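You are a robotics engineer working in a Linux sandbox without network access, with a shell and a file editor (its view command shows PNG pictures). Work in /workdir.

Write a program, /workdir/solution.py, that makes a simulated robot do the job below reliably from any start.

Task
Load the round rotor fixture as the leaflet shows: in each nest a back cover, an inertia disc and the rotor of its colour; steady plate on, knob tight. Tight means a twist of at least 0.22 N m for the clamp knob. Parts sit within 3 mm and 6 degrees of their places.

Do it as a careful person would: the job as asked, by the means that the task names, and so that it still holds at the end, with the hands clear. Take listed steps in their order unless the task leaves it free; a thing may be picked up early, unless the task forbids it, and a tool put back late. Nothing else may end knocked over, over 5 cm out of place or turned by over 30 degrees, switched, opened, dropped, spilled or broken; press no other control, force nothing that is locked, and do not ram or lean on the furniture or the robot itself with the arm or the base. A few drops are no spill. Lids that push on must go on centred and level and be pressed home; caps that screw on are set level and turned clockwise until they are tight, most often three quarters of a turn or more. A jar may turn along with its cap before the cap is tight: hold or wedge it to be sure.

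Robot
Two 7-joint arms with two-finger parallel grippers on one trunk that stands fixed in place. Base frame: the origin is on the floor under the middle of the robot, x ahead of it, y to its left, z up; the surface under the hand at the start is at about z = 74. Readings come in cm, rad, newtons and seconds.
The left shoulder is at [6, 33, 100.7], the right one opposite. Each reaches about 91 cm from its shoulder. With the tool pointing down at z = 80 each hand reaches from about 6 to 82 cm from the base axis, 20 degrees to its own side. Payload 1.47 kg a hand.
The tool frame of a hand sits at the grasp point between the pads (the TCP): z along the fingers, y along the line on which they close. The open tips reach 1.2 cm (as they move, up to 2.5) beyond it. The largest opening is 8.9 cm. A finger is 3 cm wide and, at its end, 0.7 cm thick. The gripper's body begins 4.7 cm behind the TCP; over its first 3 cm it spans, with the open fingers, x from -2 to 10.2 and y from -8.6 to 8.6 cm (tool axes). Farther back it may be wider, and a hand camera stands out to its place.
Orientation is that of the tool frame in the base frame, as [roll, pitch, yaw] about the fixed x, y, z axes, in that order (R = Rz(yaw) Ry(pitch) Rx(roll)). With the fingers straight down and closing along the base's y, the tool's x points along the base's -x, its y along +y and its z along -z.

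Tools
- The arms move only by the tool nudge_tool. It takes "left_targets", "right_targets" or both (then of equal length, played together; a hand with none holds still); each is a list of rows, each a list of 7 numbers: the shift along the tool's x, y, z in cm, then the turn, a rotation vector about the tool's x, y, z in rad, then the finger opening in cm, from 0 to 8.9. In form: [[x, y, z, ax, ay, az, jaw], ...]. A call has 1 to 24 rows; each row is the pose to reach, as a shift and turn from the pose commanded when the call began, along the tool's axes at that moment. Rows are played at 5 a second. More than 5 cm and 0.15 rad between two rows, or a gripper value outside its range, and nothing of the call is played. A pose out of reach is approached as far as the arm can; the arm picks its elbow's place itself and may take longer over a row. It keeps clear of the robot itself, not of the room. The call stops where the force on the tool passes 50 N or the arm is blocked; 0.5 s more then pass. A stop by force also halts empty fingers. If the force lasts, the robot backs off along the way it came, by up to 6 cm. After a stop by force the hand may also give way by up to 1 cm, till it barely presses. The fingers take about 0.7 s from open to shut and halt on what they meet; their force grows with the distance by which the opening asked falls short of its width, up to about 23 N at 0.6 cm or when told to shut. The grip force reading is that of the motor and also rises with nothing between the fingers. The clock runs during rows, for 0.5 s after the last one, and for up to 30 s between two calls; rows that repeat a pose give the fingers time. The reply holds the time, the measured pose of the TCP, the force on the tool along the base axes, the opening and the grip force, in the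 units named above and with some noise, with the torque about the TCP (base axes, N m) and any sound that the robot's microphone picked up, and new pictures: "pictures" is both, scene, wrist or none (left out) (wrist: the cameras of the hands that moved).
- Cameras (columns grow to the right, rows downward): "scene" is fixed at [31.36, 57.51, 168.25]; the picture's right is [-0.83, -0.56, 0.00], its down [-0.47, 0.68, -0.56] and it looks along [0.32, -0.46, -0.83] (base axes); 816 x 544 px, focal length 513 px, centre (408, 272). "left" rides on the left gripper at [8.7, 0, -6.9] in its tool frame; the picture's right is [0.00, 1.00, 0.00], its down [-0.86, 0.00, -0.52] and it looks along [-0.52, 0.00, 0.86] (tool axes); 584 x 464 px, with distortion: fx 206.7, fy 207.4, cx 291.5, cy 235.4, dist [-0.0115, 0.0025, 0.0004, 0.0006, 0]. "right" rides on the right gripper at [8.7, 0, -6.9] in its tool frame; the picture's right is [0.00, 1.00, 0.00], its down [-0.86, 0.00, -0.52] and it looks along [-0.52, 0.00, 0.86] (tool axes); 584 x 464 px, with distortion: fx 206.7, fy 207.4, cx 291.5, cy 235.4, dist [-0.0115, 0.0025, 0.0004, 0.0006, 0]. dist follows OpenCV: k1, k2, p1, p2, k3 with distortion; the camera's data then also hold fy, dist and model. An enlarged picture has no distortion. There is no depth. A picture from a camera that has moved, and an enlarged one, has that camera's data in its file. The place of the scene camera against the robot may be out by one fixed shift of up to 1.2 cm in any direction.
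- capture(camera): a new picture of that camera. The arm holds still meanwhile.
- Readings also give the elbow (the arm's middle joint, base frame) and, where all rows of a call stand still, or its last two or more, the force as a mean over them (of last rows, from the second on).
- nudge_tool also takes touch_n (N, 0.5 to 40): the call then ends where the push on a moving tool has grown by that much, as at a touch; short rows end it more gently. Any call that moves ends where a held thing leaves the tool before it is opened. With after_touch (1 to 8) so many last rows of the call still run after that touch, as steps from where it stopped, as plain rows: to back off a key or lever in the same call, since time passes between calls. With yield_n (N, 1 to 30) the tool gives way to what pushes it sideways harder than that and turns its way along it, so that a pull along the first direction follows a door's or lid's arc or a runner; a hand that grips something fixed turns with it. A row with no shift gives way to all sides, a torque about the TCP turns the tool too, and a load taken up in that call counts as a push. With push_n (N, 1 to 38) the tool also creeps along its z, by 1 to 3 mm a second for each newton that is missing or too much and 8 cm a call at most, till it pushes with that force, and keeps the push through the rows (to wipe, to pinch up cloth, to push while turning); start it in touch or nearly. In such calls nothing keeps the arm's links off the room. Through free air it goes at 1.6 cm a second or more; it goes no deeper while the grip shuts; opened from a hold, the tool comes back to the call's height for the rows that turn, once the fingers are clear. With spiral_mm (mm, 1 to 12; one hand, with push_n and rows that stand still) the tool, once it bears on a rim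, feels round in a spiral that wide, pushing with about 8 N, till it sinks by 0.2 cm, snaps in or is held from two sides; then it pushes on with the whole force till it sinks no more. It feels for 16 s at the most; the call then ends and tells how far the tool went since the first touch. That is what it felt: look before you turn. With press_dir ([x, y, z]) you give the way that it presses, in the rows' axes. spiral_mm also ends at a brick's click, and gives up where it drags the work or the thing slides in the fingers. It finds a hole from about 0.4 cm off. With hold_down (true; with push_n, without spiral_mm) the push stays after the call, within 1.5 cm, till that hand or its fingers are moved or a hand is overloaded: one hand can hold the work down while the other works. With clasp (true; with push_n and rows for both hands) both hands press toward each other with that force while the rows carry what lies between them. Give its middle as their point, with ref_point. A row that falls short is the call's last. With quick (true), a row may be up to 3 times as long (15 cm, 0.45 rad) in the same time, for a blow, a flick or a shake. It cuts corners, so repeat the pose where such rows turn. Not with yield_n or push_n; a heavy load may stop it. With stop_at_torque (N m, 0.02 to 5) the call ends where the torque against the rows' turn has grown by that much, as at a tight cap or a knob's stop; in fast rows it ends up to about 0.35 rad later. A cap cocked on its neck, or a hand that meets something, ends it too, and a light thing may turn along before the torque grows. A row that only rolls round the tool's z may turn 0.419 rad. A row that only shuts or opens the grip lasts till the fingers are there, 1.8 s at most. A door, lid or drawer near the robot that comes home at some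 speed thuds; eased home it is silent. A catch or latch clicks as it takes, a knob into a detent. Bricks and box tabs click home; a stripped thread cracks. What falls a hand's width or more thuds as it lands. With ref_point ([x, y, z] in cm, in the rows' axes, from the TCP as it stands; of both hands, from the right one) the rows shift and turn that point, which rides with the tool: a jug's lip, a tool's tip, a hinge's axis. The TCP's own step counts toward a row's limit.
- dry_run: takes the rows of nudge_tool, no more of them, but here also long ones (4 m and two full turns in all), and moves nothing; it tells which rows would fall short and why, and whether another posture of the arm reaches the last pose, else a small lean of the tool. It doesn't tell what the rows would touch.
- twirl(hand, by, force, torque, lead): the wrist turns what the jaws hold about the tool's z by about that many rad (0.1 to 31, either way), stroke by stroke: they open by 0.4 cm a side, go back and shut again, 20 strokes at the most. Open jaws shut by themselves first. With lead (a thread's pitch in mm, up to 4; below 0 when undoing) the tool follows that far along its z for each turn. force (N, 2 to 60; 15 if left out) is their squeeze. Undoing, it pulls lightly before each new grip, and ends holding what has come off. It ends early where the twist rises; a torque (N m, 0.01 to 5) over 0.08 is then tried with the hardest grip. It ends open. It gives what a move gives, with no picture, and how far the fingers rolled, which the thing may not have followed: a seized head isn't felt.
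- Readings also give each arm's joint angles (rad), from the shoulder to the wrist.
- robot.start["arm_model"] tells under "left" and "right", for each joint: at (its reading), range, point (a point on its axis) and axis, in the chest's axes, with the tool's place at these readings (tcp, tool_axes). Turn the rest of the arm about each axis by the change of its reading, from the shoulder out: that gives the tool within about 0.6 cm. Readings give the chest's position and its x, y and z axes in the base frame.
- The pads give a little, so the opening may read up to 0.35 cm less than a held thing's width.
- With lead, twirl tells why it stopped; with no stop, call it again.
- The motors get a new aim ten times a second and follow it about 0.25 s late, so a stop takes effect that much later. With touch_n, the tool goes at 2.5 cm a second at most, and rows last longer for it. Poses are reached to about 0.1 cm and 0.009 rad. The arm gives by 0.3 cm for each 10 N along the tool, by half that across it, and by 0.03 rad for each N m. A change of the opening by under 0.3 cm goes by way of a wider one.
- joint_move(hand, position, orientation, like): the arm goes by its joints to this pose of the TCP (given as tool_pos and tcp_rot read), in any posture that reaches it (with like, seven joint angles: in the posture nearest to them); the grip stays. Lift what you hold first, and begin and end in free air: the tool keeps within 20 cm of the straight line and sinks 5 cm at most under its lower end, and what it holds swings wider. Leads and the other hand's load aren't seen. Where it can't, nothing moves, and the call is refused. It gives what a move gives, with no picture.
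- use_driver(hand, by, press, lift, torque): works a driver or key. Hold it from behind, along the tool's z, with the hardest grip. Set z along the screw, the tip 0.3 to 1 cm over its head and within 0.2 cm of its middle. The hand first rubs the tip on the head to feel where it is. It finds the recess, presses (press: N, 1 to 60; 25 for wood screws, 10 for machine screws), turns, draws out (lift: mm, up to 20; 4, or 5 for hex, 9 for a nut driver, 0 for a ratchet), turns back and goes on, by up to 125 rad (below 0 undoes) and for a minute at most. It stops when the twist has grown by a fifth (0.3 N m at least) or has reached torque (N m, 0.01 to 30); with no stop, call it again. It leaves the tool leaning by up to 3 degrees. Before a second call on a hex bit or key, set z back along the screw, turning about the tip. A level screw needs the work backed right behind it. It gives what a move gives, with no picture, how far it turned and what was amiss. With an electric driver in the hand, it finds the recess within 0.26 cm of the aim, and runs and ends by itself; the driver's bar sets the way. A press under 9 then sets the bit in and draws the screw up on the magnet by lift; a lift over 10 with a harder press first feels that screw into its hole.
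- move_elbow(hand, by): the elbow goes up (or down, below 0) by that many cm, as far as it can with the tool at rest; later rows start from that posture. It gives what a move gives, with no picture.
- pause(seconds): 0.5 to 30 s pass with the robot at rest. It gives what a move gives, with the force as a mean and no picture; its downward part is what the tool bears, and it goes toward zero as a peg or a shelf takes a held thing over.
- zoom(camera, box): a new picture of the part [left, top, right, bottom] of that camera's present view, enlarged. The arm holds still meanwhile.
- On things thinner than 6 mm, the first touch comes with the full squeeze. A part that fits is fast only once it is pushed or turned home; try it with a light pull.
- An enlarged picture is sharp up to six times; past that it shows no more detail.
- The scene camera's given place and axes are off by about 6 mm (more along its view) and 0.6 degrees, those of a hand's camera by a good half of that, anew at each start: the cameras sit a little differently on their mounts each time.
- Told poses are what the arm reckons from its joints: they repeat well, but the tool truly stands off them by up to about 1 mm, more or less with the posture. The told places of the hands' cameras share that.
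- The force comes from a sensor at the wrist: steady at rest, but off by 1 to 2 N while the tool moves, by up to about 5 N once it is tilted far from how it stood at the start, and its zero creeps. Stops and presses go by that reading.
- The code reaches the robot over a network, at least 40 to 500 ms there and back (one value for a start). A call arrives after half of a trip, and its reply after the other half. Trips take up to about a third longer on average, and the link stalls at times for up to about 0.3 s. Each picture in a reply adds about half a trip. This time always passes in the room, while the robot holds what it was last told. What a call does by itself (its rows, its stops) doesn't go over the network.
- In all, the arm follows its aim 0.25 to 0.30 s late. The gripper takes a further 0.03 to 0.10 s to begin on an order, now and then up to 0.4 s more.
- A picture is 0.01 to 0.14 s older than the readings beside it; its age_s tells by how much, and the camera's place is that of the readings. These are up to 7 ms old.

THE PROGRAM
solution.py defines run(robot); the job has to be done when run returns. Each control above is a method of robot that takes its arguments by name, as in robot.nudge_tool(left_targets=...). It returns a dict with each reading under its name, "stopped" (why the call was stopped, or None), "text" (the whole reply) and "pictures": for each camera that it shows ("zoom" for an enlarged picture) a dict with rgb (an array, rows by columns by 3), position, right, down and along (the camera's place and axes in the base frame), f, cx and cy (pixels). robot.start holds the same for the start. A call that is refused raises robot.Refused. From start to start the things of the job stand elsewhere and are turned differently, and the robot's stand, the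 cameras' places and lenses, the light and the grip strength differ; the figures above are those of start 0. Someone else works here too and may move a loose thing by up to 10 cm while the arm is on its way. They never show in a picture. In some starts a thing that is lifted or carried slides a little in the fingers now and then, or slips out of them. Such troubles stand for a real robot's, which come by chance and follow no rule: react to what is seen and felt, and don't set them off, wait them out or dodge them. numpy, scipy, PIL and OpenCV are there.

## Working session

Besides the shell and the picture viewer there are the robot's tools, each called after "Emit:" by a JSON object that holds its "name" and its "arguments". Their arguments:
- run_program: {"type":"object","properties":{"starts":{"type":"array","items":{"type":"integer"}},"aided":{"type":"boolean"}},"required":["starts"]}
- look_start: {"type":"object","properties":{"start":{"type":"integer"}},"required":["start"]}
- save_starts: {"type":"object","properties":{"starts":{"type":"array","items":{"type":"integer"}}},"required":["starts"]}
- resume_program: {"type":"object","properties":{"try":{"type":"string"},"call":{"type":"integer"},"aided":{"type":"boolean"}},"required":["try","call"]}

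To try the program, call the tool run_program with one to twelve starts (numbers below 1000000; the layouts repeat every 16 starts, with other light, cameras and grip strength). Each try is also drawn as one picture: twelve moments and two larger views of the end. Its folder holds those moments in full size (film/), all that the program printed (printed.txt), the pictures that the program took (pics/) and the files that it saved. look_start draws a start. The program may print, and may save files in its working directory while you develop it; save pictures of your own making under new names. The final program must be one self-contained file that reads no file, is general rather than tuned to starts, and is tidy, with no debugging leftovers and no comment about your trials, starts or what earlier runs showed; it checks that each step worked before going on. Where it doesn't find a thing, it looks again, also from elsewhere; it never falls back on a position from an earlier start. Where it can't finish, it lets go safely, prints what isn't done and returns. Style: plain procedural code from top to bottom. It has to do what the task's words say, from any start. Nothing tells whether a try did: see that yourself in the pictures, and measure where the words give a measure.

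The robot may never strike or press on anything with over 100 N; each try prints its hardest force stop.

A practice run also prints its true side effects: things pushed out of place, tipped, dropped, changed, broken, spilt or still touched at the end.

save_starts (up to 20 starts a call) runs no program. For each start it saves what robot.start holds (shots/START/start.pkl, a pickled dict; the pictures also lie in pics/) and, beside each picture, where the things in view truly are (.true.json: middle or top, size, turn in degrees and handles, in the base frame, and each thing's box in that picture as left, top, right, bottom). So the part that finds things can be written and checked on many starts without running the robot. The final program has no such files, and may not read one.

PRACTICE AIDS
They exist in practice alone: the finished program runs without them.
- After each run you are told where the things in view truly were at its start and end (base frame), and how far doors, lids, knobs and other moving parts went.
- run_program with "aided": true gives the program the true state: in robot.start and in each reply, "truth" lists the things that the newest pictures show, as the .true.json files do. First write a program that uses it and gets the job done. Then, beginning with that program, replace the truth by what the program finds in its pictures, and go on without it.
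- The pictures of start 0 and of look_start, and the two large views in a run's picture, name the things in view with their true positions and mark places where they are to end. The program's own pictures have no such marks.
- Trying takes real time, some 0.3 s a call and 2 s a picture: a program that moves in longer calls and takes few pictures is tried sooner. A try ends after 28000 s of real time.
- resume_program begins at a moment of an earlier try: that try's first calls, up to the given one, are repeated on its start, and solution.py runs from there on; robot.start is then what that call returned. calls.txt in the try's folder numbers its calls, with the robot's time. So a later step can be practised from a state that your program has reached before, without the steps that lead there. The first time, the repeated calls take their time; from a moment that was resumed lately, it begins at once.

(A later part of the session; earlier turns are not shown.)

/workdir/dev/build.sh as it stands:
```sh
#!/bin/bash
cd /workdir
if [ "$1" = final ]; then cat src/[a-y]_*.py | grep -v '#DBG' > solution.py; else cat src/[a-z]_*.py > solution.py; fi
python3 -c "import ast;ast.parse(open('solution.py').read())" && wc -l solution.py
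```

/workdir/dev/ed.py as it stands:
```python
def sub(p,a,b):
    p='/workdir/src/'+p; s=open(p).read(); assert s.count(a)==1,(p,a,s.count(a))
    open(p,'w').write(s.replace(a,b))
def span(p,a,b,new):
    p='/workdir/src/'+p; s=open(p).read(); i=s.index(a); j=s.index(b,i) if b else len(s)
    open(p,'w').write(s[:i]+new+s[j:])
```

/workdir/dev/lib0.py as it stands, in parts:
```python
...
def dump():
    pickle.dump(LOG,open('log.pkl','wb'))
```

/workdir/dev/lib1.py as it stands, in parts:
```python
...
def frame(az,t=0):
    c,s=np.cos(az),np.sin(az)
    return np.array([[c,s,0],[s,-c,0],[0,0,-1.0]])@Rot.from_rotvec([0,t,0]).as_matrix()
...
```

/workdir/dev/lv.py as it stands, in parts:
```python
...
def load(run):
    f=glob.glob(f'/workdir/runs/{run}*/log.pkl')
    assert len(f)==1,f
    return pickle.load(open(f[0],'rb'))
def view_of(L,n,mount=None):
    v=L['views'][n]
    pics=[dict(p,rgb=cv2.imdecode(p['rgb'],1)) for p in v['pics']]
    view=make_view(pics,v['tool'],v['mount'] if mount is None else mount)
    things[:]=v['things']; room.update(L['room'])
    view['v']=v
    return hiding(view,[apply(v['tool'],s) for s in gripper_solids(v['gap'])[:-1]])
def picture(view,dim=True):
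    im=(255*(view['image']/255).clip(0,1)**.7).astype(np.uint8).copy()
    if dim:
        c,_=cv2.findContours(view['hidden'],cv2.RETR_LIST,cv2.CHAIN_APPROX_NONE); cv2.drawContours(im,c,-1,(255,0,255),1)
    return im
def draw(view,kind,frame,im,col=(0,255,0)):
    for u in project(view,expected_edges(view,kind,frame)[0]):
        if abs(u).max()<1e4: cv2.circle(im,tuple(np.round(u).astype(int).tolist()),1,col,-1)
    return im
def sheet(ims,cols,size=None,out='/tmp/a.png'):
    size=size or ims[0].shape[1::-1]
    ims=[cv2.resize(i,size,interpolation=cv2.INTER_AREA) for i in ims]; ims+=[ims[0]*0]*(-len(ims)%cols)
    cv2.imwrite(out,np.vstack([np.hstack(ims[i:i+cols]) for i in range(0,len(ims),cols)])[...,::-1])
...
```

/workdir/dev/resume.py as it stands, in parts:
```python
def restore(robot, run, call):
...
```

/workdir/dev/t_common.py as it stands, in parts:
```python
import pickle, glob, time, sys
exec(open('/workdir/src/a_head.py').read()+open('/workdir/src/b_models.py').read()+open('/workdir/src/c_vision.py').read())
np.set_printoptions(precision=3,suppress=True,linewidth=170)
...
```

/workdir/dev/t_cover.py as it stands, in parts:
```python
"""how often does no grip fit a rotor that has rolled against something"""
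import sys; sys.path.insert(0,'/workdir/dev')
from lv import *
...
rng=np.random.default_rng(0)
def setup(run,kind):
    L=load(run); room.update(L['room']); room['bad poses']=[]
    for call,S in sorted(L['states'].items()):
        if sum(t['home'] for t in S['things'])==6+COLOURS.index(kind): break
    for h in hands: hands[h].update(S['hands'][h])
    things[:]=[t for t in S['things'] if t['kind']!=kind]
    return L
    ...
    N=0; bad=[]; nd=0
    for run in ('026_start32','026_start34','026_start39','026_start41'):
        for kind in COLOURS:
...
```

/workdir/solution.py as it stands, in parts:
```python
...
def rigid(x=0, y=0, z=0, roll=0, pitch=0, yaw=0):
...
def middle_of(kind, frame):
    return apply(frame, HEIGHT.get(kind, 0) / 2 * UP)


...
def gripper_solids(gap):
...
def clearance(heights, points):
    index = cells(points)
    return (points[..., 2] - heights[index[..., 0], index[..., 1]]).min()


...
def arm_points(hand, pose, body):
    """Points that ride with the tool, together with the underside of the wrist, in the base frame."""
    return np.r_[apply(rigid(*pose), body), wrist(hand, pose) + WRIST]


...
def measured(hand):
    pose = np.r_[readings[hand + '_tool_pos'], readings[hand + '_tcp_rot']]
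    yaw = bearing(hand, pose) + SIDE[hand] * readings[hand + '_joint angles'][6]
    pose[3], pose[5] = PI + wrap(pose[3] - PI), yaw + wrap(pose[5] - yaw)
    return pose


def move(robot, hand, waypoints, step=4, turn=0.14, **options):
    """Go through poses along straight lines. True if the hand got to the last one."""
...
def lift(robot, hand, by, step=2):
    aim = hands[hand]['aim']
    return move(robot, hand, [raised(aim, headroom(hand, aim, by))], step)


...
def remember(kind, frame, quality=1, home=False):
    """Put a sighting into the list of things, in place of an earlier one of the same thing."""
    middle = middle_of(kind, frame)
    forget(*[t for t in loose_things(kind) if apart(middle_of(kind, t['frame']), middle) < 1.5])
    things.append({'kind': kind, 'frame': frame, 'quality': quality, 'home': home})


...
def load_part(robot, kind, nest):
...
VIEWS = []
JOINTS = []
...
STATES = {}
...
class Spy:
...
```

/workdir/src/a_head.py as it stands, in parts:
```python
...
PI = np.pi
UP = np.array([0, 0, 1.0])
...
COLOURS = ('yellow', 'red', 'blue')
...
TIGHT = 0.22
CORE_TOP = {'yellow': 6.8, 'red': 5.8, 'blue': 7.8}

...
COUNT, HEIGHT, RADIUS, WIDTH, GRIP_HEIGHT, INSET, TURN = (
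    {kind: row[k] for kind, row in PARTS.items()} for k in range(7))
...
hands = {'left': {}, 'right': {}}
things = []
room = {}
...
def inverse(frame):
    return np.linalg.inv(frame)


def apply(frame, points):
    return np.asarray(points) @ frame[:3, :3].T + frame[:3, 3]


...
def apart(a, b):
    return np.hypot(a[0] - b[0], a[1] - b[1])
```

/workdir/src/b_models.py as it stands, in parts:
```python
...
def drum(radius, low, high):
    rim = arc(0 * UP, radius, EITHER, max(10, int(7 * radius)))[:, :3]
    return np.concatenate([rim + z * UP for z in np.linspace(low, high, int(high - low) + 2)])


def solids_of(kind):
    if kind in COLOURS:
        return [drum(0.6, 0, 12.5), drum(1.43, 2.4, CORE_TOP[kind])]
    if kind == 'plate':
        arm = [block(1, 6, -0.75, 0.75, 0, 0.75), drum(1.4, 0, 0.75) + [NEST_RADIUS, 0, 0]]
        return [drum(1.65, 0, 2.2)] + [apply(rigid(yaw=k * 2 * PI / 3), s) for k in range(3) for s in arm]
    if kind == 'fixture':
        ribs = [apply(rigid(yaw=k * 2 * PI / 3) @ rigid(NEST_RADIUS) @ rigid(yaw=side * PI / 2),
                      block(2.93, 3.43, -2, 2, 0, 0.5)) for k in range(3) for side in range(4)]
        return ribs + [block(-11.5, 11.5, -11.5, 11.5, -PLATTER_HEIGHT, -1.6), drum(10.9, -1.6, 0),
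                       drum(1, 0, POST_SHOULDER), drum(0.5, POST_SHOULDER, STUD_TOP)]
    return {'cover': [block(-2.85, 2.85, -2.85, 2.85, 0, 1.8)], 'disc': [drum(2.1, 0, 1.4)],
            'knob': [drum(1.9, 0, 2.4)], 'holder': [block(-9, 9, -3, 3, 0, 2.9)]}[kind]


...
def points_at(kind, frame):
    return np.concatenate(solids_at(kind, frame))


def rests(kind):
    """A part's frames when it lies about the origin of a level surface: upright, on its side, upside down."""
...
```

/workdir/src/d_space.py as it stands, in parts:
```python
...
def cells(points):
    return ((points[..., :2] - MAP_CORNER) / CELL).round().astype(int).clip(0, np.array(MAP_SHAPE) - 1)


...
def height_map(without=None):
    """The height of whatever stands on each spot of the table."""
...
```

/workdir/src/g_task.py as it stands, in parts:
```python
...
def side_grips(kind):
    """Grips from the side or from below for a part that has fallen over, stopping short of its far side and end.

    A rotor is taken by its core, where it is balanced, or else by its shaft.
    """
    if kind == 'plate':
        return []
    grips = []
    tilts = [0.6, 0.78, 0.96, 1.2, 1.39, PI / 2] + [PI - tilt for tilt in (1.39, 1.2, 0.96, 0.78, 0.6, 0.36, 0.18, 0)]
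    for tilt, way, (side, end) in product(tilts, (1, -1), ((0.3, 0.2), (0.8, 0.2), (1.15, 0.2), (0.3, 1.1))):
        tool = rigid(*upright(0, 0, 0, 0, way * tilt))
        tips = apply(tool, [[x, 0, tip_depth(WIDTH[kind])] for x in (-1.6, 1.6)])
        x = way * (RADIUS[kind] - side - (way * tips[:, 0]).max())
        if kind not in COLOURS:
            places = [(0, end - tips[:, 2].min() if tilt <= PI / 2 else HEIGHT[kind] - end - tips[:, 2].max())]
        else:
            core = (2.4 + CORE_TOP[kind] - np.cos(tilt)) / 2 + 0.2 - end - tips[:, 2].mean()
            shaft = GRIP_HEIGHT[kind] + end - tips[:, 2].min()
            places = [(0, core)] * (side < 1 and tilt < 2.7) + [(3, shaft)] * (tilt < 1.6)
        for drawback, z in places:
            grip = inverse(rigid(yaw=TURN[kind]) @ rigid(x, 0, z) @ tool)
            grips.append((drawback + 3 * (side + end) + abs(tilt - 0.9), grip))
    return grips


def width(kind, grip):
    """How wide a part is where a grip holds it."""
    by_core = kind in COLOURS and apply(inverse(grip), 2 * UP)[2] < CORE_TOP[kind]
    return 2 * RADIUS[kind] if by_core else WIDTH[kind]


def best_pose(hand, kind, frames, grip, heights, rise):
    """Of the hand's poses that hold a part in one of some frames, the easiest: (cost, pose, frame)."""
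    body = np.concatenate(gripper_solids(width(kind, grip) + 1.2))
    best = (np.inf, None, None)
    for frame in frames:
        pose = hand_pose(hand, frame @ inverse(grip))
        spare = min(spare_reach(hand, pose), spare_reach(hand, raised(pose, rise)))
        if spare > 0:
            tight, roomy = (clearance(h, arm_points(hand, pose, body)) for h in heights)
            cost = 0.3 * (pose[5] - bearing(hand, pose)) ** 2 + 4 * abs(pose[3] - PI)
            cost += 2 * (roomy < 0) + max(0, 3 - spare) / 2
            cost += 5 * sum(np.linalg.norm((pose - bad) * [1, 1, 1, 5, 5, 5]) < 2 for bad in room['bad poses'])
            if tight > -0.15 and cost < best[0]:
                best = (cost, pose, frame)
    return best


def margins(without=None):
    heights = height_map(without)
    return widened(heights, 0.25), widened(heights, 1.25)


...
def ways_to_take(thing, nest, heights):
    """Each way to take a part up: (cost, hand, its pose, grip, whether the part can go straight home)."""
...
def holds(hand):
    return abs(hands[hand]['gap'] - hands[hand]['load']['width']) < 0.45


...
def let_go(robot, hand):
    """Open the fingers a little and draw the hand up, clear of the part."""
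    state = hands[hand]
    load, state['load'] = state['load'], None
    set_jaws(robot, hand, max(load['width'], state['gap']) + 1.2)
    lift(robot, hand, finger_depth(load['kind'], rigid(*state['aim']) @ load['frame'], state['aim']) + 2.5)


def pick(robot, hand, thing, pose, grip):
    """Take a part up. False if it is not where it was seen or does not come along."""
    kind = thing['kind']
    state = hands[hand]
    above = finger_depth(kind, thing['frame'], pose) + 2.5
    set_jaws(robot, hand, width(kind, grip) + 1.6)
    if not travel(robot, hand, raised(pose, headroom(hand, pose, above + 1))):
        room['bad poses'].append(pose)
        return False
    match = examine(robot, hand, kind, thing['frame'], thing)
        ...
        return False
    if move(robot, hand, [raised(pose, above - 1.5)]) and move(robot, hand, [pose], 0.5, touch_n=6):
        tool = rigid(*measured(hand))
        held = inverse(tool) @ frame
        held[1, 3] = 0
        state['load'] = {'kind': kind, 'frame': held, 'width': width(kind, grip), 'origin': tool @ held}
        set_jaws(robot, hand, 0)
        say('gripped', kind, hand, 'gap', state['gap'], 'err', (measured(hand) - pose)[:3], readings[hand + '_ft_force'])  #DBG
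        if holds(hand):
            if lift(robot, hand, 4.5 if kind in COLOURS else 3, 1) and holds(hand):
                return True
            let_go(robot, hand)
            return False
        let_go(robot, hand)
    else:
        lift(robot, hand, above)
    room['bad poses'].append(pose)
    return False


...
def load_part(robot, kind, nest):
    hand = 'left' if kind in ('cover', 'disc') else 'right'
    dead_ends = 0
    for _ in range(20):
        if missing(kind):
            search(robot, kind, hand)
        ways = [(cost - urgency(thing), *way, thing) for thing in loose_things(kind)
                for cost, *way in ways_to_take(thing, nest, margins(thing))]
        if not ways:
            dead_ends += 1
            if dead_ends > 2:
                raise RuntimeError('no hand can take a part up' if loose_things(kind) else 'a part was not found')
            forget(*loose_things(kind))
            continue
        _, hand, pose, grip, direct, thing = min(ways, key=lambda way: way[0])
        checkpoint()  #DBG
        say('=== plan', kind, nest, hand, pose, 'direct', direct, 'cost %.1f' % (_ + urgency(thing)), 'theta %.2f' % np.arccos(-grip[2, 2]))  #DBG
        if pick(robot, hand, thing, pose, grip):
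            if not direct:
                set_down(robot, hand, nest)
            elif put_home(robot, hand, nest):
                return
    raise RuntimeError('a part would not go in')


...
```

```bash
cd /workdir; python3 - <<'E'
import sys; sys.path.insert(0,'dev')
from ed import *
sub('g_task.py',"    A rotor is taken by its core, where it is balanced, or else by its shaft.\n","    A rotor is taken by its core, where it is balanced, or else by its shaft or by the stub under its core.\n")
sub('g_task.py',"""            places = [(0, core)] * (side < 1 and tilt < 2.7) + [(3, shaft)] * (tilt < 1.6)
""","""            stub = STUB_LENGTH - 0.25 - tips[:, 2].max()
            places = [(0, core)] * (side < 1 and tilt < 2.7) + [(3, shaft)] * (tilt < 1.6)
            places += [(8, stub)] * (1.5 < tilt < 2.4 and side < 1 and end < 1)
""")
sub('g_task.py',"core = (2.4 + CORE_TOP[kind]","core = (STUB_LENGTH + CORE_TOP[kind]")
sub('g_task.py',"""    by_core = kind in COLOURS and apply(inverse(grip), 2 * UP)[2] < CORE_TOP[kind]
    return 2 * RADIUS[kind] if by_core else WIDTH[kind]
""","""    height = apply(inverse(grip), 2 * UP)[2]
    if kind not in COLOURS or height > CORE_TOP[kind]:
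        return WIDTH[kind]
    return 2 * RADIUS[kind] if height > 1.4 else STUB_WIDTH
""")
sub('a_head.py',"CORE_TOP = {","STUB_LENGTH, STUB_WIDTH = 2.4, 0.8\nCORE_TOP = {")
sub('b_models.py',"drum(1.43, 2.4, CORE_TOP[kind])","drum(1.43, STUB_LENGTH, CORE_TOP[kind])")
E
cat > /tmp/t.py <<'E'
import sys; sys.path.insert(0,'dev')
from lv import *
for kind in COLOURS:
    hs=[(round(d//1),round(apply(inverse(g), 2 * UP)[2],2),width(kind,g)) for d,g in side_grips(kind)]
    for w in (0.8,2.84,1.2): print(kind,w,[f([h[1] for h in hs if h[2]==w]) for f in (len,min,max)])
for run,n in (('034_start63',38),):
    L=load(run); v=L['views'][n]; room.update(L['room']); room['bad poses']=[]
    S=L['states'][min(L['states'])]
    for h in hands: hands[h].update(S['hands'][h])
    things[:]=v['things']; tag,kind,frame,g,q=v['shows'][0]
    t=time.time(); ways=sorted(ways_to_take({'kind':kind,'frame':frame},COLOURS.index(kind),margins()),key=lambda w:w[0])
    print(run,kind,len(ways),'ways %.1fs'%(time.time()-t))
    for c,h,p,g,d in ways[:4]: print('   %.1f'%c,h,p,'direct',d,'width',width(kind,g),'theta %.2f'%np.arccos(-g[2,2]),g[0,2].round(2))
    sheet([draw(view_of(L,k),kind,frame,picture(view_of(L,k))) for k in (37,38)],2)
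E
python3 /tmp/t.py; grep -n checkpoint runs/034_start63/trace.txt | tail -2; grep -n -E ' (48[0-9]|49[0-9])\.[0-9] s' runs/034_start63/calls.txt; cat dev/resume.py
```

```text
yellow 0.8 [20, np.float64(0.46), np.float64(0.64)]
yellow 2.84 [66, np.float64(3.66), np.float64(4.64)]
yellow 1.2 [48, np.float64(8.86), np.float64(10.09)]
red 0.8 [20, np.float64(0.46), np.float64(0.64)]
red 2.84 [66, np.float64(3.16), np.float64(4.14)]
red 1.2 [48, np.float64(8.86), np.float64(10.09)]
blue 0.8 [20, np.float64(0.46), np.float64(0.64)]
blue 2.84 [66, np.float64(4.16), np.float64(5.14)]
blue 1.2 [48, np.float64(9.86), np.float64(11.09)]
034_start63 yellow 30 ways 1.5s
   27.0 right [ 61.033 -11.327  80.091   3.472  -0.206   1.543] direct False width 2.84 theta 1.75 0.98
   27.2 right [ 61.095 -11.704  80.23    3.491  -0.385   1.477] direct False width 2.84 theta 1.94 0.93
   27.6 right [ 61.124 -12.137  80.263   3.539  -0.608   1.378] direct False width 2.84 theta 2.18 0.82
   27.8 right [ 61.033 -11.327  80.091   2.812   0.206  -1.599] direct False width 2.84 theta 1.75 -0.98
110:347 checkpoint 192
121:385 checkpoint 211
241:241 482.3 s nudge_tool
242:242 483.5 s pause
243:243 483.7 s zoom
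244:244 488.3 s nudge_tool
245:245 489.5 s pause
246:246 489.7 s zoom
247:247 493.1 s nudge_tool
248:248 497.9 s nudge_tool
249:249 499.1 s pause
250:250 499.4 s zoom
251:251 499.7 s zoom

def restore(robot, run, call):
    import copy
    L = pickle.load(open('/workdir/runs/%s/log.pkl' % run, 'rb'))
    note(robot.start)
    room.update(L['room'])
    S = L['states'][call]
    for h in hands:
        hands[h].update(S['hands'][h]); hands[h]['lens'] = L['lens'][h]
    things[:] = S['things']
    CALLS[0] = call
```

View /tmp/a.png

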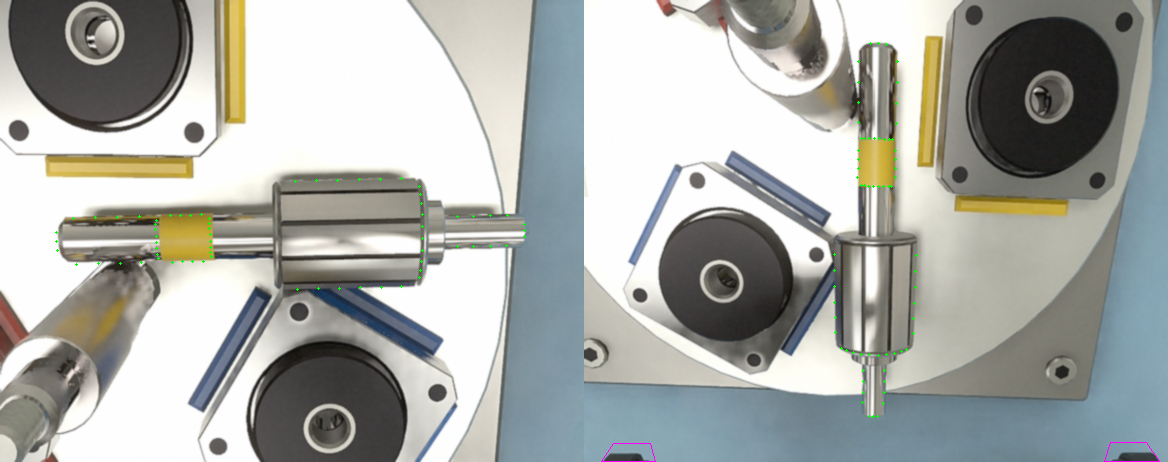

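```bash
cd /workdir; cat > /tmp/t.py <<'E'
import sys; sys.path.insert(0,'dev')
from lv import *
L=load('034_start63')
for n in (37,38,41,42,46,47):
    v=L['views'][n]; room.update(L['room']); room['bad poses']=[]
    S=L['states'][min(L['states'])]
    for h in hands: hands[h].update(S['hands'][h])
    things[:]=v['things']; tag,kind,frame,g,q=v['shows'][0]
    ways=sorted(ways_to_take({'kind':kind,'frame':frame},COLOURS.index(kind),margins()),key=lambda w:w[0])
    print(n,kind,'base',frame[:3,3],'top',apply(frame,12.5*UP),'ways',{w:sum(width(kind,x[3])==w for x in ways) for w in (0.8,2.84,1.2)})
    for c,h,p,g,d in ways[:1]: print('   %.1f'%c,h,p,'direct',d,'width',width(kind,g),'theta %.2f'%np.arccos(-g[2,2]),g[0,2].round(2))
E
python3 /tmp/t.py
dev/build.sh; cat dev/resume.py >> solution.py; cat >> solution.py <<'E'

def run(robot):
    restore(robot, '034_start63', 211)
    L = pickle.load(open('/workdir/runs/034_start63/log.pkl', 'rb'))
    things[:] = L['views'][38]['things']
    for h in hands: hands[h].update(aim=measured(h), jaw=8.9, load=None)
    remember('yellow', L['views'][37]['shows'][0][2], 0.87)
    global side_grips
    every = side_grips
    side_grips = lambda kind: [(d, g) for d, g in every(kind) if width(kind, g) == 0.8 or FIRST[0] == 0]
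    plain_pick = globals()['pick']
    def pick(robot, hand, *a):
        ok = plain_pick(robot, hand, *a)
        if ok:
            FIRST[0] = 0
            robot.pause(seconds=1)
            r = robot.capture(camera='scene')
            print('lifted', [(t['centre'], t['tilt']) for t in r['truth'] if 'yellow' in t['name']], r[hand + '_ft_force'], 'expected', middle_of('yellow', rigid(*measured(hand)) @ hands[hand]['load']['frame']))
        return ok
    globals()['pick'] = pick
    try:
        load_part(Spy(robot), 'yellow', 0)
    except Exception:
        traceback.print_exc()
    pickle.dump(dict(views=VIEWS, room=room, things=things, states=STATES, joints=JOINTS), open('log.pkl', 'wb'))
FIRST = [1]
E
```

```text
37 yellow base [ 60.378 -15.566  77.709] top [60.111 -3.077 78.174] ways {0.8: 19, 2.84: 0, 1.2: 0}
   31.9 right [ 60.312 -15.918  80.031   3.108  -0.408   1.605] direct False width 0.8 theta 1.94 0.93
38 yellow base [ 60.47  -15.504  77.886] top [60.088 -3.018 78.314] ways {0.8: 22, 2.84: 8, 1.2: 0}
   27.0 right [ 61.033 -11.327  80.091   3.472  -0.206   1.543] direct False width 2.84 theta 1.75 0.98
41 yellow base [ 60.382 -15.501  77.687] top [60.099 -3.013 78.168] ways {0.8: 20, 2.84: 0, 1.2: 0}
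   32.1 right [ 60.216 -15.858  80.002   3.06   -0.408   1.623] direct False width 0.8 theta 1.94 0.93
42 yellow base [ 60.444 -15.505  77.855] top [60.108 -3.016 78.261] ways {0.8: 22, 2.84: 0, 1.2: 0}
   31.2 right [ 60.331 -16.353  79.633   3.031  -0.82    1.676] direct False width 0.8 theta 2.36 0.7
46 yellow base [ 60.735 -15.487  77.526] top [59.954 -3.023 78.065] ways {0.8: 16, 2.84: 0, 1.2: 0}
   31.9 right [ 60.715 -15.854  79.847   3.122  -0.414   1.641] direct False width 0.8 theta 1.94 0.93
47 yellow base [ 60.506 -15.51   77.595] top [60.041 -3.023 77.931] ways {0.8: 19, 2.84: 0, 1.2: 0}
   32.2 right [ 60.759 -15.827  79.909   3.254  -0.396   1.567] direct False width 0.8 theta 1.94 0.93
1581 solution.py
```

Emit:
{"name": "resume_program", "arguments": {"try": "034_start63", "call": 246, "aided": true}}

```text
start 63: the program ran to its end; ended at 505 s after 10 calls; force stops 0; side effects: pf rotor yellow is still touched; picture: runs/035_start63/film.png
truly, at the start (base frame, cm): small back cover middle [58.3, 20.0, 74.9], turned -76.0 degrees; small inertia disc middle [43.1, 16.0, 74.7], turned -151.0 degrees; red banded short rotor middle [71.0, -36.3, 80.8], turned -75.0 degrees; small back cover middle [70.9, 29.4, 74.9], turned -81.0 degrees; small inertia disc middle [76.0, 11.7, 74.7], turned -125.0 degrees; yellow banded short rotor middle [68.0, -24.7, 80.8], turned -75.0 degrees; small back cover middle [60.0, 39.3, 74.9], turned -157.0 degrees; small inertia disc middle [49.8, 32.6, 74.7], turned 136.0 degrees; blue banded short rotor middle [69.5, -30.5, 80.8], turned -75.0 degrees; steady plate middle [43.4, -25.4, 75.1], turned -96.0 degrees; clamp knob middle [54.9, -31.5, 75.2], turned -32.0 degrees
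truly, at the end (base frame, cm): small back cover middle [55.2, -10.3, 77.5], turned 150.0 degrees; small inertia disc middle [55.2, 1.2, 78.6], turned -43.0 degrees; red banded short rotor middle [71.0, -36.3, 80.8], turned -75.0 degrees; small back cover middle [55.2, 1.2, 77.5], turned 120.0 degrees; small inertia disc middle [55.2, -10.3, 78.6], turned 66.0 degrees; yellow banded short rotor middle [60.4, -9.9, 79.9], turned 175.0 degrees; small back cover middle [65.2, -4.4, 77.5], turned -180.0 degrees; small inertia disc middle [65.2, -4.4, 78.6], turned 106.0 degrees; blue banded short rotor middle [69.5, -30.5, 80.8], turned -75.0 degrees; steady plate middle [43.4, -25.4, 75.1], turned -96.0 degrees; clamp knob middle [54.9, -31.5, 75.2], turned -32.0 degrees; short rotor holder middle [69.5, -30.5, 75.4], turned -75.0 degrees; rotor fixture leaflet middle [90.8, -6.3, 87.3], turned -90.0 degrees
Traceback (most recent call last):
  File "solution.py", line 1614, in run
    load_part(Spy(robot), 'yellow', 0)
    ~~~~~~~~~^^^^^^^^^^^^^^^^^^^^^^^^^
  File "solution.py", line 1466, in load_part
    if pick(robot, hand, thing, pose, grip):
       ~~~~^^^^^^^^^^^^^^^^^^^^^^^^^^^^^^^^
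  File "solution.py", line 1610, in pick
    print('lifted', [(t['centre'], t['tilt']) for t in r['truth'] if 'yellow' in t['name']], r[hand + '_ft_force'], 'expected', middle_of('yellow', rigid(*measured(hand)) @ hands[hand]['load']['frame']))
                                                                                             ~^^^^^^^^^^^^^^^^^^^^
KeyError: 'right_ft_force'
```

```bash
cd /workdir; python3 - <<'E'
import sys; sys.path.insert(0,'dev')
from ed import *
sub('g_task.py',"""        if holds(hand):
            if lift(robot, hand, 4.5 if kind in COLOURS else 3, 1) and holds(hand):
                return True
            let_go(robot, hand)
            return False
        let_go(robot, hand)
    else:
""","""        if holds(hand) and state['load']['width'] == STUB_WIDTH:
            draw_out(robot, hand)
        elif holds(hand) and lift(robot, hand, 4.5 if kind in COLOURS else 3, 1) and holds(hand):
            return True
        let_go(robot, hand)
    else:
""")
sub('g_task.py','''def pick(robot, hand, thing, pose, grip):
    """Take a part up. False if it is not where it was seen or does not come along."""''','''def draw_out(robot, hand):
    """Pull a rotor by its stub, which gives too little hold to carry it, a little way out of a gap."""
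    state = hands[hand]
    load = state['load']
    heights, body = margins()[0], np.concatenate(gripper_solids(STUB_WIDTH + 1.2))
    step = np.r_[-0.5 * load['origin'][:2, 2], 0.05, 0, 0, 0]
    goal = state['aim']
    for _ in range(6):
        if clearance(heights, arm_points(hand, goal + step, body)) > -0.15:
            goal = goal + step
    move(robot, hand, [goal], 0.3, touch_n=8)
    remember(load['kind'], rigid(*measured(hand)) @ load['frame'])


def pick(robot, hand, thing, pose, grip):
    """Take a part up. False if it is not where it was seen, does not come along or was only drawn out."""''')
E
sed -n '/^def pick/,/^def check_load/p' src/g_task.py
dev/build.sh; cat dev/resume.py >> solution.py; cat >> solution.py <<'E'

def run(robot):
    restore(robot, '034_start63', 211)
    L = pickle.load(open('/workdir/runs/034_start63/log.pkl', 'rb'))
    things[:] = L['views'][38]['things']
    for h in hands: hands[h].update(aim=measured(h), jaw=8.9, load=None)
    remember('yellow', L['views'][37]['shows'][0][2], 0.87)
    try:
        load_part(Spy(robot), 'yellow', 0)
    except Exception:
        traceback.print_exc()
    pickle.dump(dict(views=VIEWS, room=room, things=things, states=STATES, joints=JOINTS), open('log.pkl', 'wb'))
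E
```

```text
def pick(robot, hand, thing, pose, grip):
    """Take a part up. False if it is not where it was seen, does not come along or was only drawn out."""
    kind = thing['kind']
    state = hands[hand]
    above = finger_depth(kind, thing['frame'], pose) + 2.5
    set_jaws(robot, hand, width(kind, grip) + 1.6)
    if not travel(robot, hand, raised(pose, headroom(hand, pose, above + 1))):
        room['bad poses'].append(pose)
        return False
    match = examine(robot, hand, kind, thing['frame'], thing)
    forget(thing)
    if not match:
        return False
    frame = nearest_alike(kind, match['frame'], rigid(*pose) @ grip)
    planned, pose = pose, hand_pose(hand, frame @ inverse(grip))
    if np.linalg.norm((pose - planned) * [1, 1, 1, 5, 5, 1]) > 0.8:
        remember(kind, frame, match['quality'])
        return False
    if move(robot, hand, [raised(pose, above - 1.5)]) and move(robot, hand, [pose], 0.5, touch_n=6):
        tool = rigid(*measured(hand))
        held = inverse(tool) @ frame
        held[1, 3] = 0
        state['load'] = {'kind': kind, 'frame': held, 'width': width(kind, grip), 'origin': tool @ held}
        set_jaws(robot, hand, 0)
        say('gripped', kind, hand, 'gap', state['gap'], 'err', (measured(hand) - pose)[:3], readings[hand + '_ft_force'])  #DBG
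        if holds(hand) and state['load']['width'] == STUB_WIDTH:
            draw_out(robot, hand)
        elif holds(hand) and lift(robot, hand, 4.5 if kind in COLOURS else 3, 1) and holds(hand):
            return True
        let_go(robot, hand)
    else:
        lift(robot, hand, above)
    room['bad poses'].append(pose)
    return False


def check_load(view, hand):
1594 solution.py
```

Emit:
{"name": "resume_program", "arguments": {"try": "034_start63", "call": 246, "aided": true}}

```text
start 63: the program ran to its end; ended at 622 s after 48 calls; force stops 0; side effects: none; picture: runs/036_start63/film.png
truly, at the start (base frame, cm): small back cover middle [58.3, 20.0, 74.9], turned -76.0 degrees; small inertia disc middle [43.1, 16.0, 74.7], turned -151.0 degrees; red banded short rotor middle [71.0, -36.3, 80.8], turned -75.0 degrees; small back cover middle [70.9, 29.4, 74.9], turned -81.0 degrees; small inertia disc middle [76.0, 11.7, 74.7], turned -125.0 degrees; yellow banded short rotor middle [68.0, -24.7, 80.8], turned -75.0 degrees; small back cover middle [60.0, 39.3, 74.9], turned -157.0 degrees; small inertia disc middle [49.8, 32.6, 74.7], turned 136.0 degrees; blue banded short rotor middle [69.5, -30.5, 80.8], turned -75.0 degrees; steady plate middle [43.4, -25.4, 75.1], turned -96.0 degrees; clamp knob middle [54.9, -31.5, 75.2], turned -32.0 degrees
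truly, at the end (base frame, cm): small back cover middle [55.2, -10.3, 77.5], turned 150.0 degrees; small inertia disc middle [55.2, 1.2, 78.6], turned -43.0 degrees; small back cover middle [55.2, 1.2, 77.5], turned 120.0 degrees; small inertia disc middle [55.2, -10.3, 78.6], turned 66.0 degrees; yellow banded short rotor middle [65.0, -4.4, 83.2], turned -152.0 degrees; small back cover middle [65.0, -4.4, 77.5], turned -180.0 degrees; small inertia disc middle [65.0, -4.4, 78.6], turned 106.0 degrees; rotor fixture leaflet middle [90.8, -6.3, 87.3], turned -90.0 degrees
```

```bash
cd /workdir; cut -c1-210 runs/036*/trace.txt
```

```text
490 checkpoint 211
490 === plan yellow 0 right [ 60.312 -15.918  80.031   3.108  -0.408   1.605] direct False cost 31.9 theta 1.94
494 go right [ 60.312 -15.918  85.625   3.108  -0.408   1.605] via [ 60. -13.  89.] [ 60. -15.  89.] [ 60. -16.  89.]
498   #0 pick yellow q 0.81 at [ 60.45 -15.47  77.79] off [-0.06 -0.09  0.1 ] [-0.017  0.034 -0.   ] ERR [-0.02  0.08 -0.21]
504 gripped yellow right gap 0.88 err [ 0.018 -0.002 -0.016] [-0.6, 0.1, 0.0]
510 checkpoint 221
510 === plan yellow 0 right [ 60.403 -15.38   79.811   3.097  -0.79    1.63 ] direct False cost 24.9 theta 2.36
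513 go right [ 60.403 -15.38   85.378   3.097  -0.79    1.63 ] via [ 60. -19.  85.] [ 60. -17.  85.] [ 60. -15.  85.]
516   #1 pick yellow q 0.84 at [ 60.45 -18.62  77.63] off [ 0.37  0.11 -0.1 ] [-0.008 -0.032  0.   ] ERR [ 0.02  0.02 -0.17]
522 gripped yellow right gap 2.8 err [-0.018 -0.07  -0.027] [-0.5, 0.1, -0.3]
523 go right [40.404 -9.243 85.531  3.146 -0.791 -1.05 ] via [ 60. -16.  84.] [ 58. -24.  84.] [ 58. -24. 104.] [ 40.  -9. 104.]
549 lower yellow 0 [ 0.016  0.033 -0.151] [-0.6, 0.2, -3.0] 2.8
549 set down yellow [40.404 -9.243 77.231  3.146 -0.791 -1.05 ] True
552 checkpoint 236
552 === plan yellow 0 right [ 41.776 -11.556  77.165   3.142  -0.609   2.093] direct True cost 2.6 theta 0.96
556 go right [ 34.    -44.    106.      3.142   0.      0.   ] via [ 40.  -9. 106.] [ 37. -27. 106.] [ 34. -44. 106.]
562 parked right [ 34.03  -44.03  106.01    3.14   -0.002  -0.002] [-0.077, -0.63, -0.215, 2.318, -0.129, 1.442, -0.234] None
562 go right [ 41.776 -11.556  82.804   3.142  -0.609   2.093] via [ 34. -44. 106.] [ 38. -28. 106.] [ 42. -12. 106.]
568   #2 pick yellow q 0.75 at [38.93 -6.44 75.27] off [-0.    0.09 -0.08] [ 0.003 -0.     0.   ] ERR [ 0.04  0.04 -0.12]
574 gripped yellow right gap 2.8 err [-0.047  0.068  0.022] [-0.2, 0.1, -0.2]
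576 go right [65.547 -6.334 89.508  3.154  0.956 -1.299] via [ 42. -11.  91.] [ 58. -12.  91.] [66. -6. 91.]
586   #3 held yellow q 0.80 at [65.   -4.41 83.91] off [-0.13 -0.04  0.08] [ 0.001 -0.     0.   ] ERR [-0.1   0.22  0.06]
586   #3 base yellow q 0.84 at [65.18 -4.34 77.89] off [-0.03  0.18  0.  ] [0. 0. 0.] ERR [-0.02  0.06 -0.01]
586 line up yellow [ 0.171  0.02  -0.082 -0.002  0.    -0.001]
599 lower yellow 0 [-0.078  0.054  0.684] [-0.6, 0.3, -2.2] 2.8
616 press no stop [0.8, -0.3, 4.2]
616 lower yellow 1 [0.    0.    0.034] [0.8, -0.3, 4.2] 2.8
621 STOP right None [65.477 -6.13  94.357  3.147  0.97  -1.276] [-0.097 -0.01  -0.437  0.    -0.001  0.007] [-0.3, 0.4, -0.6] [0.307, 0.803, -0.311, 1.208, 1.147, 1.576, 1.066]
622   #4 placed yellow q 0.98 at [64.99 -4.47 77.  ] off [ 0.08 -0.23 -0.02] [-0.  0. -0.] ERR [-0.01 -0.07  0.05]
```

```bash
cd /workdir; cat > dev/t_cover2.py <<'E'
import sys; sys.path.insert(0,'/workdir/dev')
from t_cover import *
def on_platter(kind):
    H=height_map(); pts=np.r_[drum(0.4,0,2.4),drum(.6,6,12.5),drum(1.4,2.4,CORE_TOP[kind])]
    free=lambda f: clearance(H,apply(f,pts))>-0.1
    while True:
        c=room['fixture'][:3,3]+np.r_[rng.uniform(-13,13,2),0]
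        f=rigid(*c,yaw=rng.uniform(0,2*PI))@rests(kind)[0]
        if not free(f) or apart(apply(f,5*UP),room['fixture'][:,3])>10.3: continue
        d=np.cross(f[:3,2],UP)*rng.choice([-1,1])
        for s in range(100):
            g=rigid(*0.1*d)@f
            if apart(apply(g,5*UP),room['fixture'][:,3])>10.3: break
            if not free(g): return f
            f=g
IMS=[]; import collections; C=collections.Counter()
for run in ('026_start32','026_start34','026_start39','026_start41'):
    for kind in COLOURS:
        L=setup(run,kind); hs=margins()
        im=cv2.cvtColor(((height_map()-room['table'])*25).clip(0,255).astype(np.uint8),cv2.COLOR_GRAY2RGB)
        for k in range(5):
            f=rigid(z=-0.15)@on_platter(kind); ways=ways_to_take({'kind':kind,'frame':f},COLOURS.index(kind),hs)
            r='none' if not ways else 'direct' if any(w[4] for w in ways) else 'stub' if all(width(kind,w[3])==.8 for w in ways) else 'regrip'
            C[r]+=1
            for u in cells(points_at(kind,f)): im[u[0],u[1]]={'none':(255,0,0),'direct':(0,255,0),'stub':(0,200,255),'regrip':(255,255,0)}[r]
        c=cells(room['fixture'][:3,3]); IMS.append(im[c[0]-90:c[0]+90,c[1]-90:c[1]+90][::-1,::-1].copy())
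print(C); sheet(IMS,4,(360,360))
E
time python3 dev/t_cover2.py
```

```text
Counter({'direct': 40, 'regrip': 18, 'none': 2})
real	2m18.457s
user	2m18.188s
sys	0m0.220s
```

View /tmp/a.png

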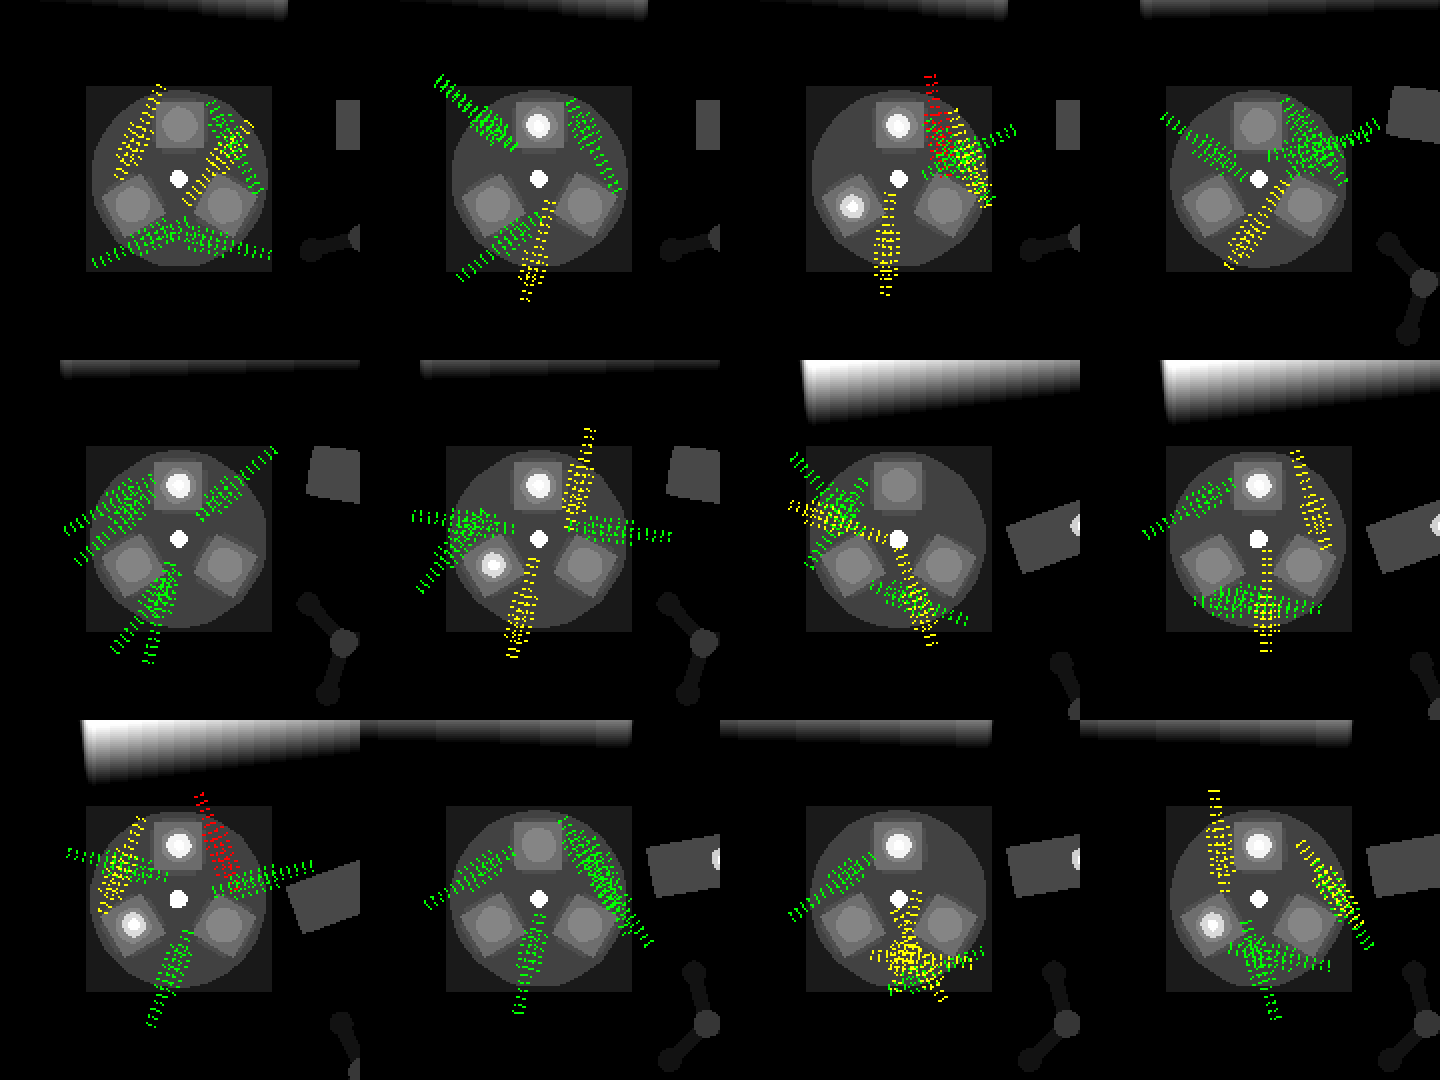

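```bash
cd /workdir; rm -rf dev/src_036; cp -r src dev/src_036; dev/build.sh final; awk 'length>120{print FILENAME": "FNR": "$0}' solution.py; grep -n -E 'say\(|show\(|DBG|truth|open\(|pickle|checkpoint' solution.py; grep -n '#' solution.py; cp solution.py dev/final_a.py; md5sum solution.py
```

```text
1514 solution.py
26:# For each kind of part: how many there are, its height, how high its axis is when it lies on its side,
27:# the width at which it is gripped, how far above its underside the fingertips end, how far behind
28:# their middle its axis stays, and by how much the hand is turned against it.
50:# Geometry
85:# The edges that each thing shows, given the eye's place and the upward direction in the thing's frame.
86:# An edge is a row: a point, its tangent, and how the colour on its left differs from that on its right.
247:# The room that things and hands take up: convex solids, each given by points on its surface.
315:# Finding things in a picture
317:# The turn after which a thing looks the same, and how far from its axis that shows.
475:# Where the hands can go
626:# Moving and looking
762:# Taking stock
1027:# Planning a grip
1185:# Handling a part
1464:# The job
f0a36c1b2e3e5f565668f1c6a1c2c276  solution.py
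```

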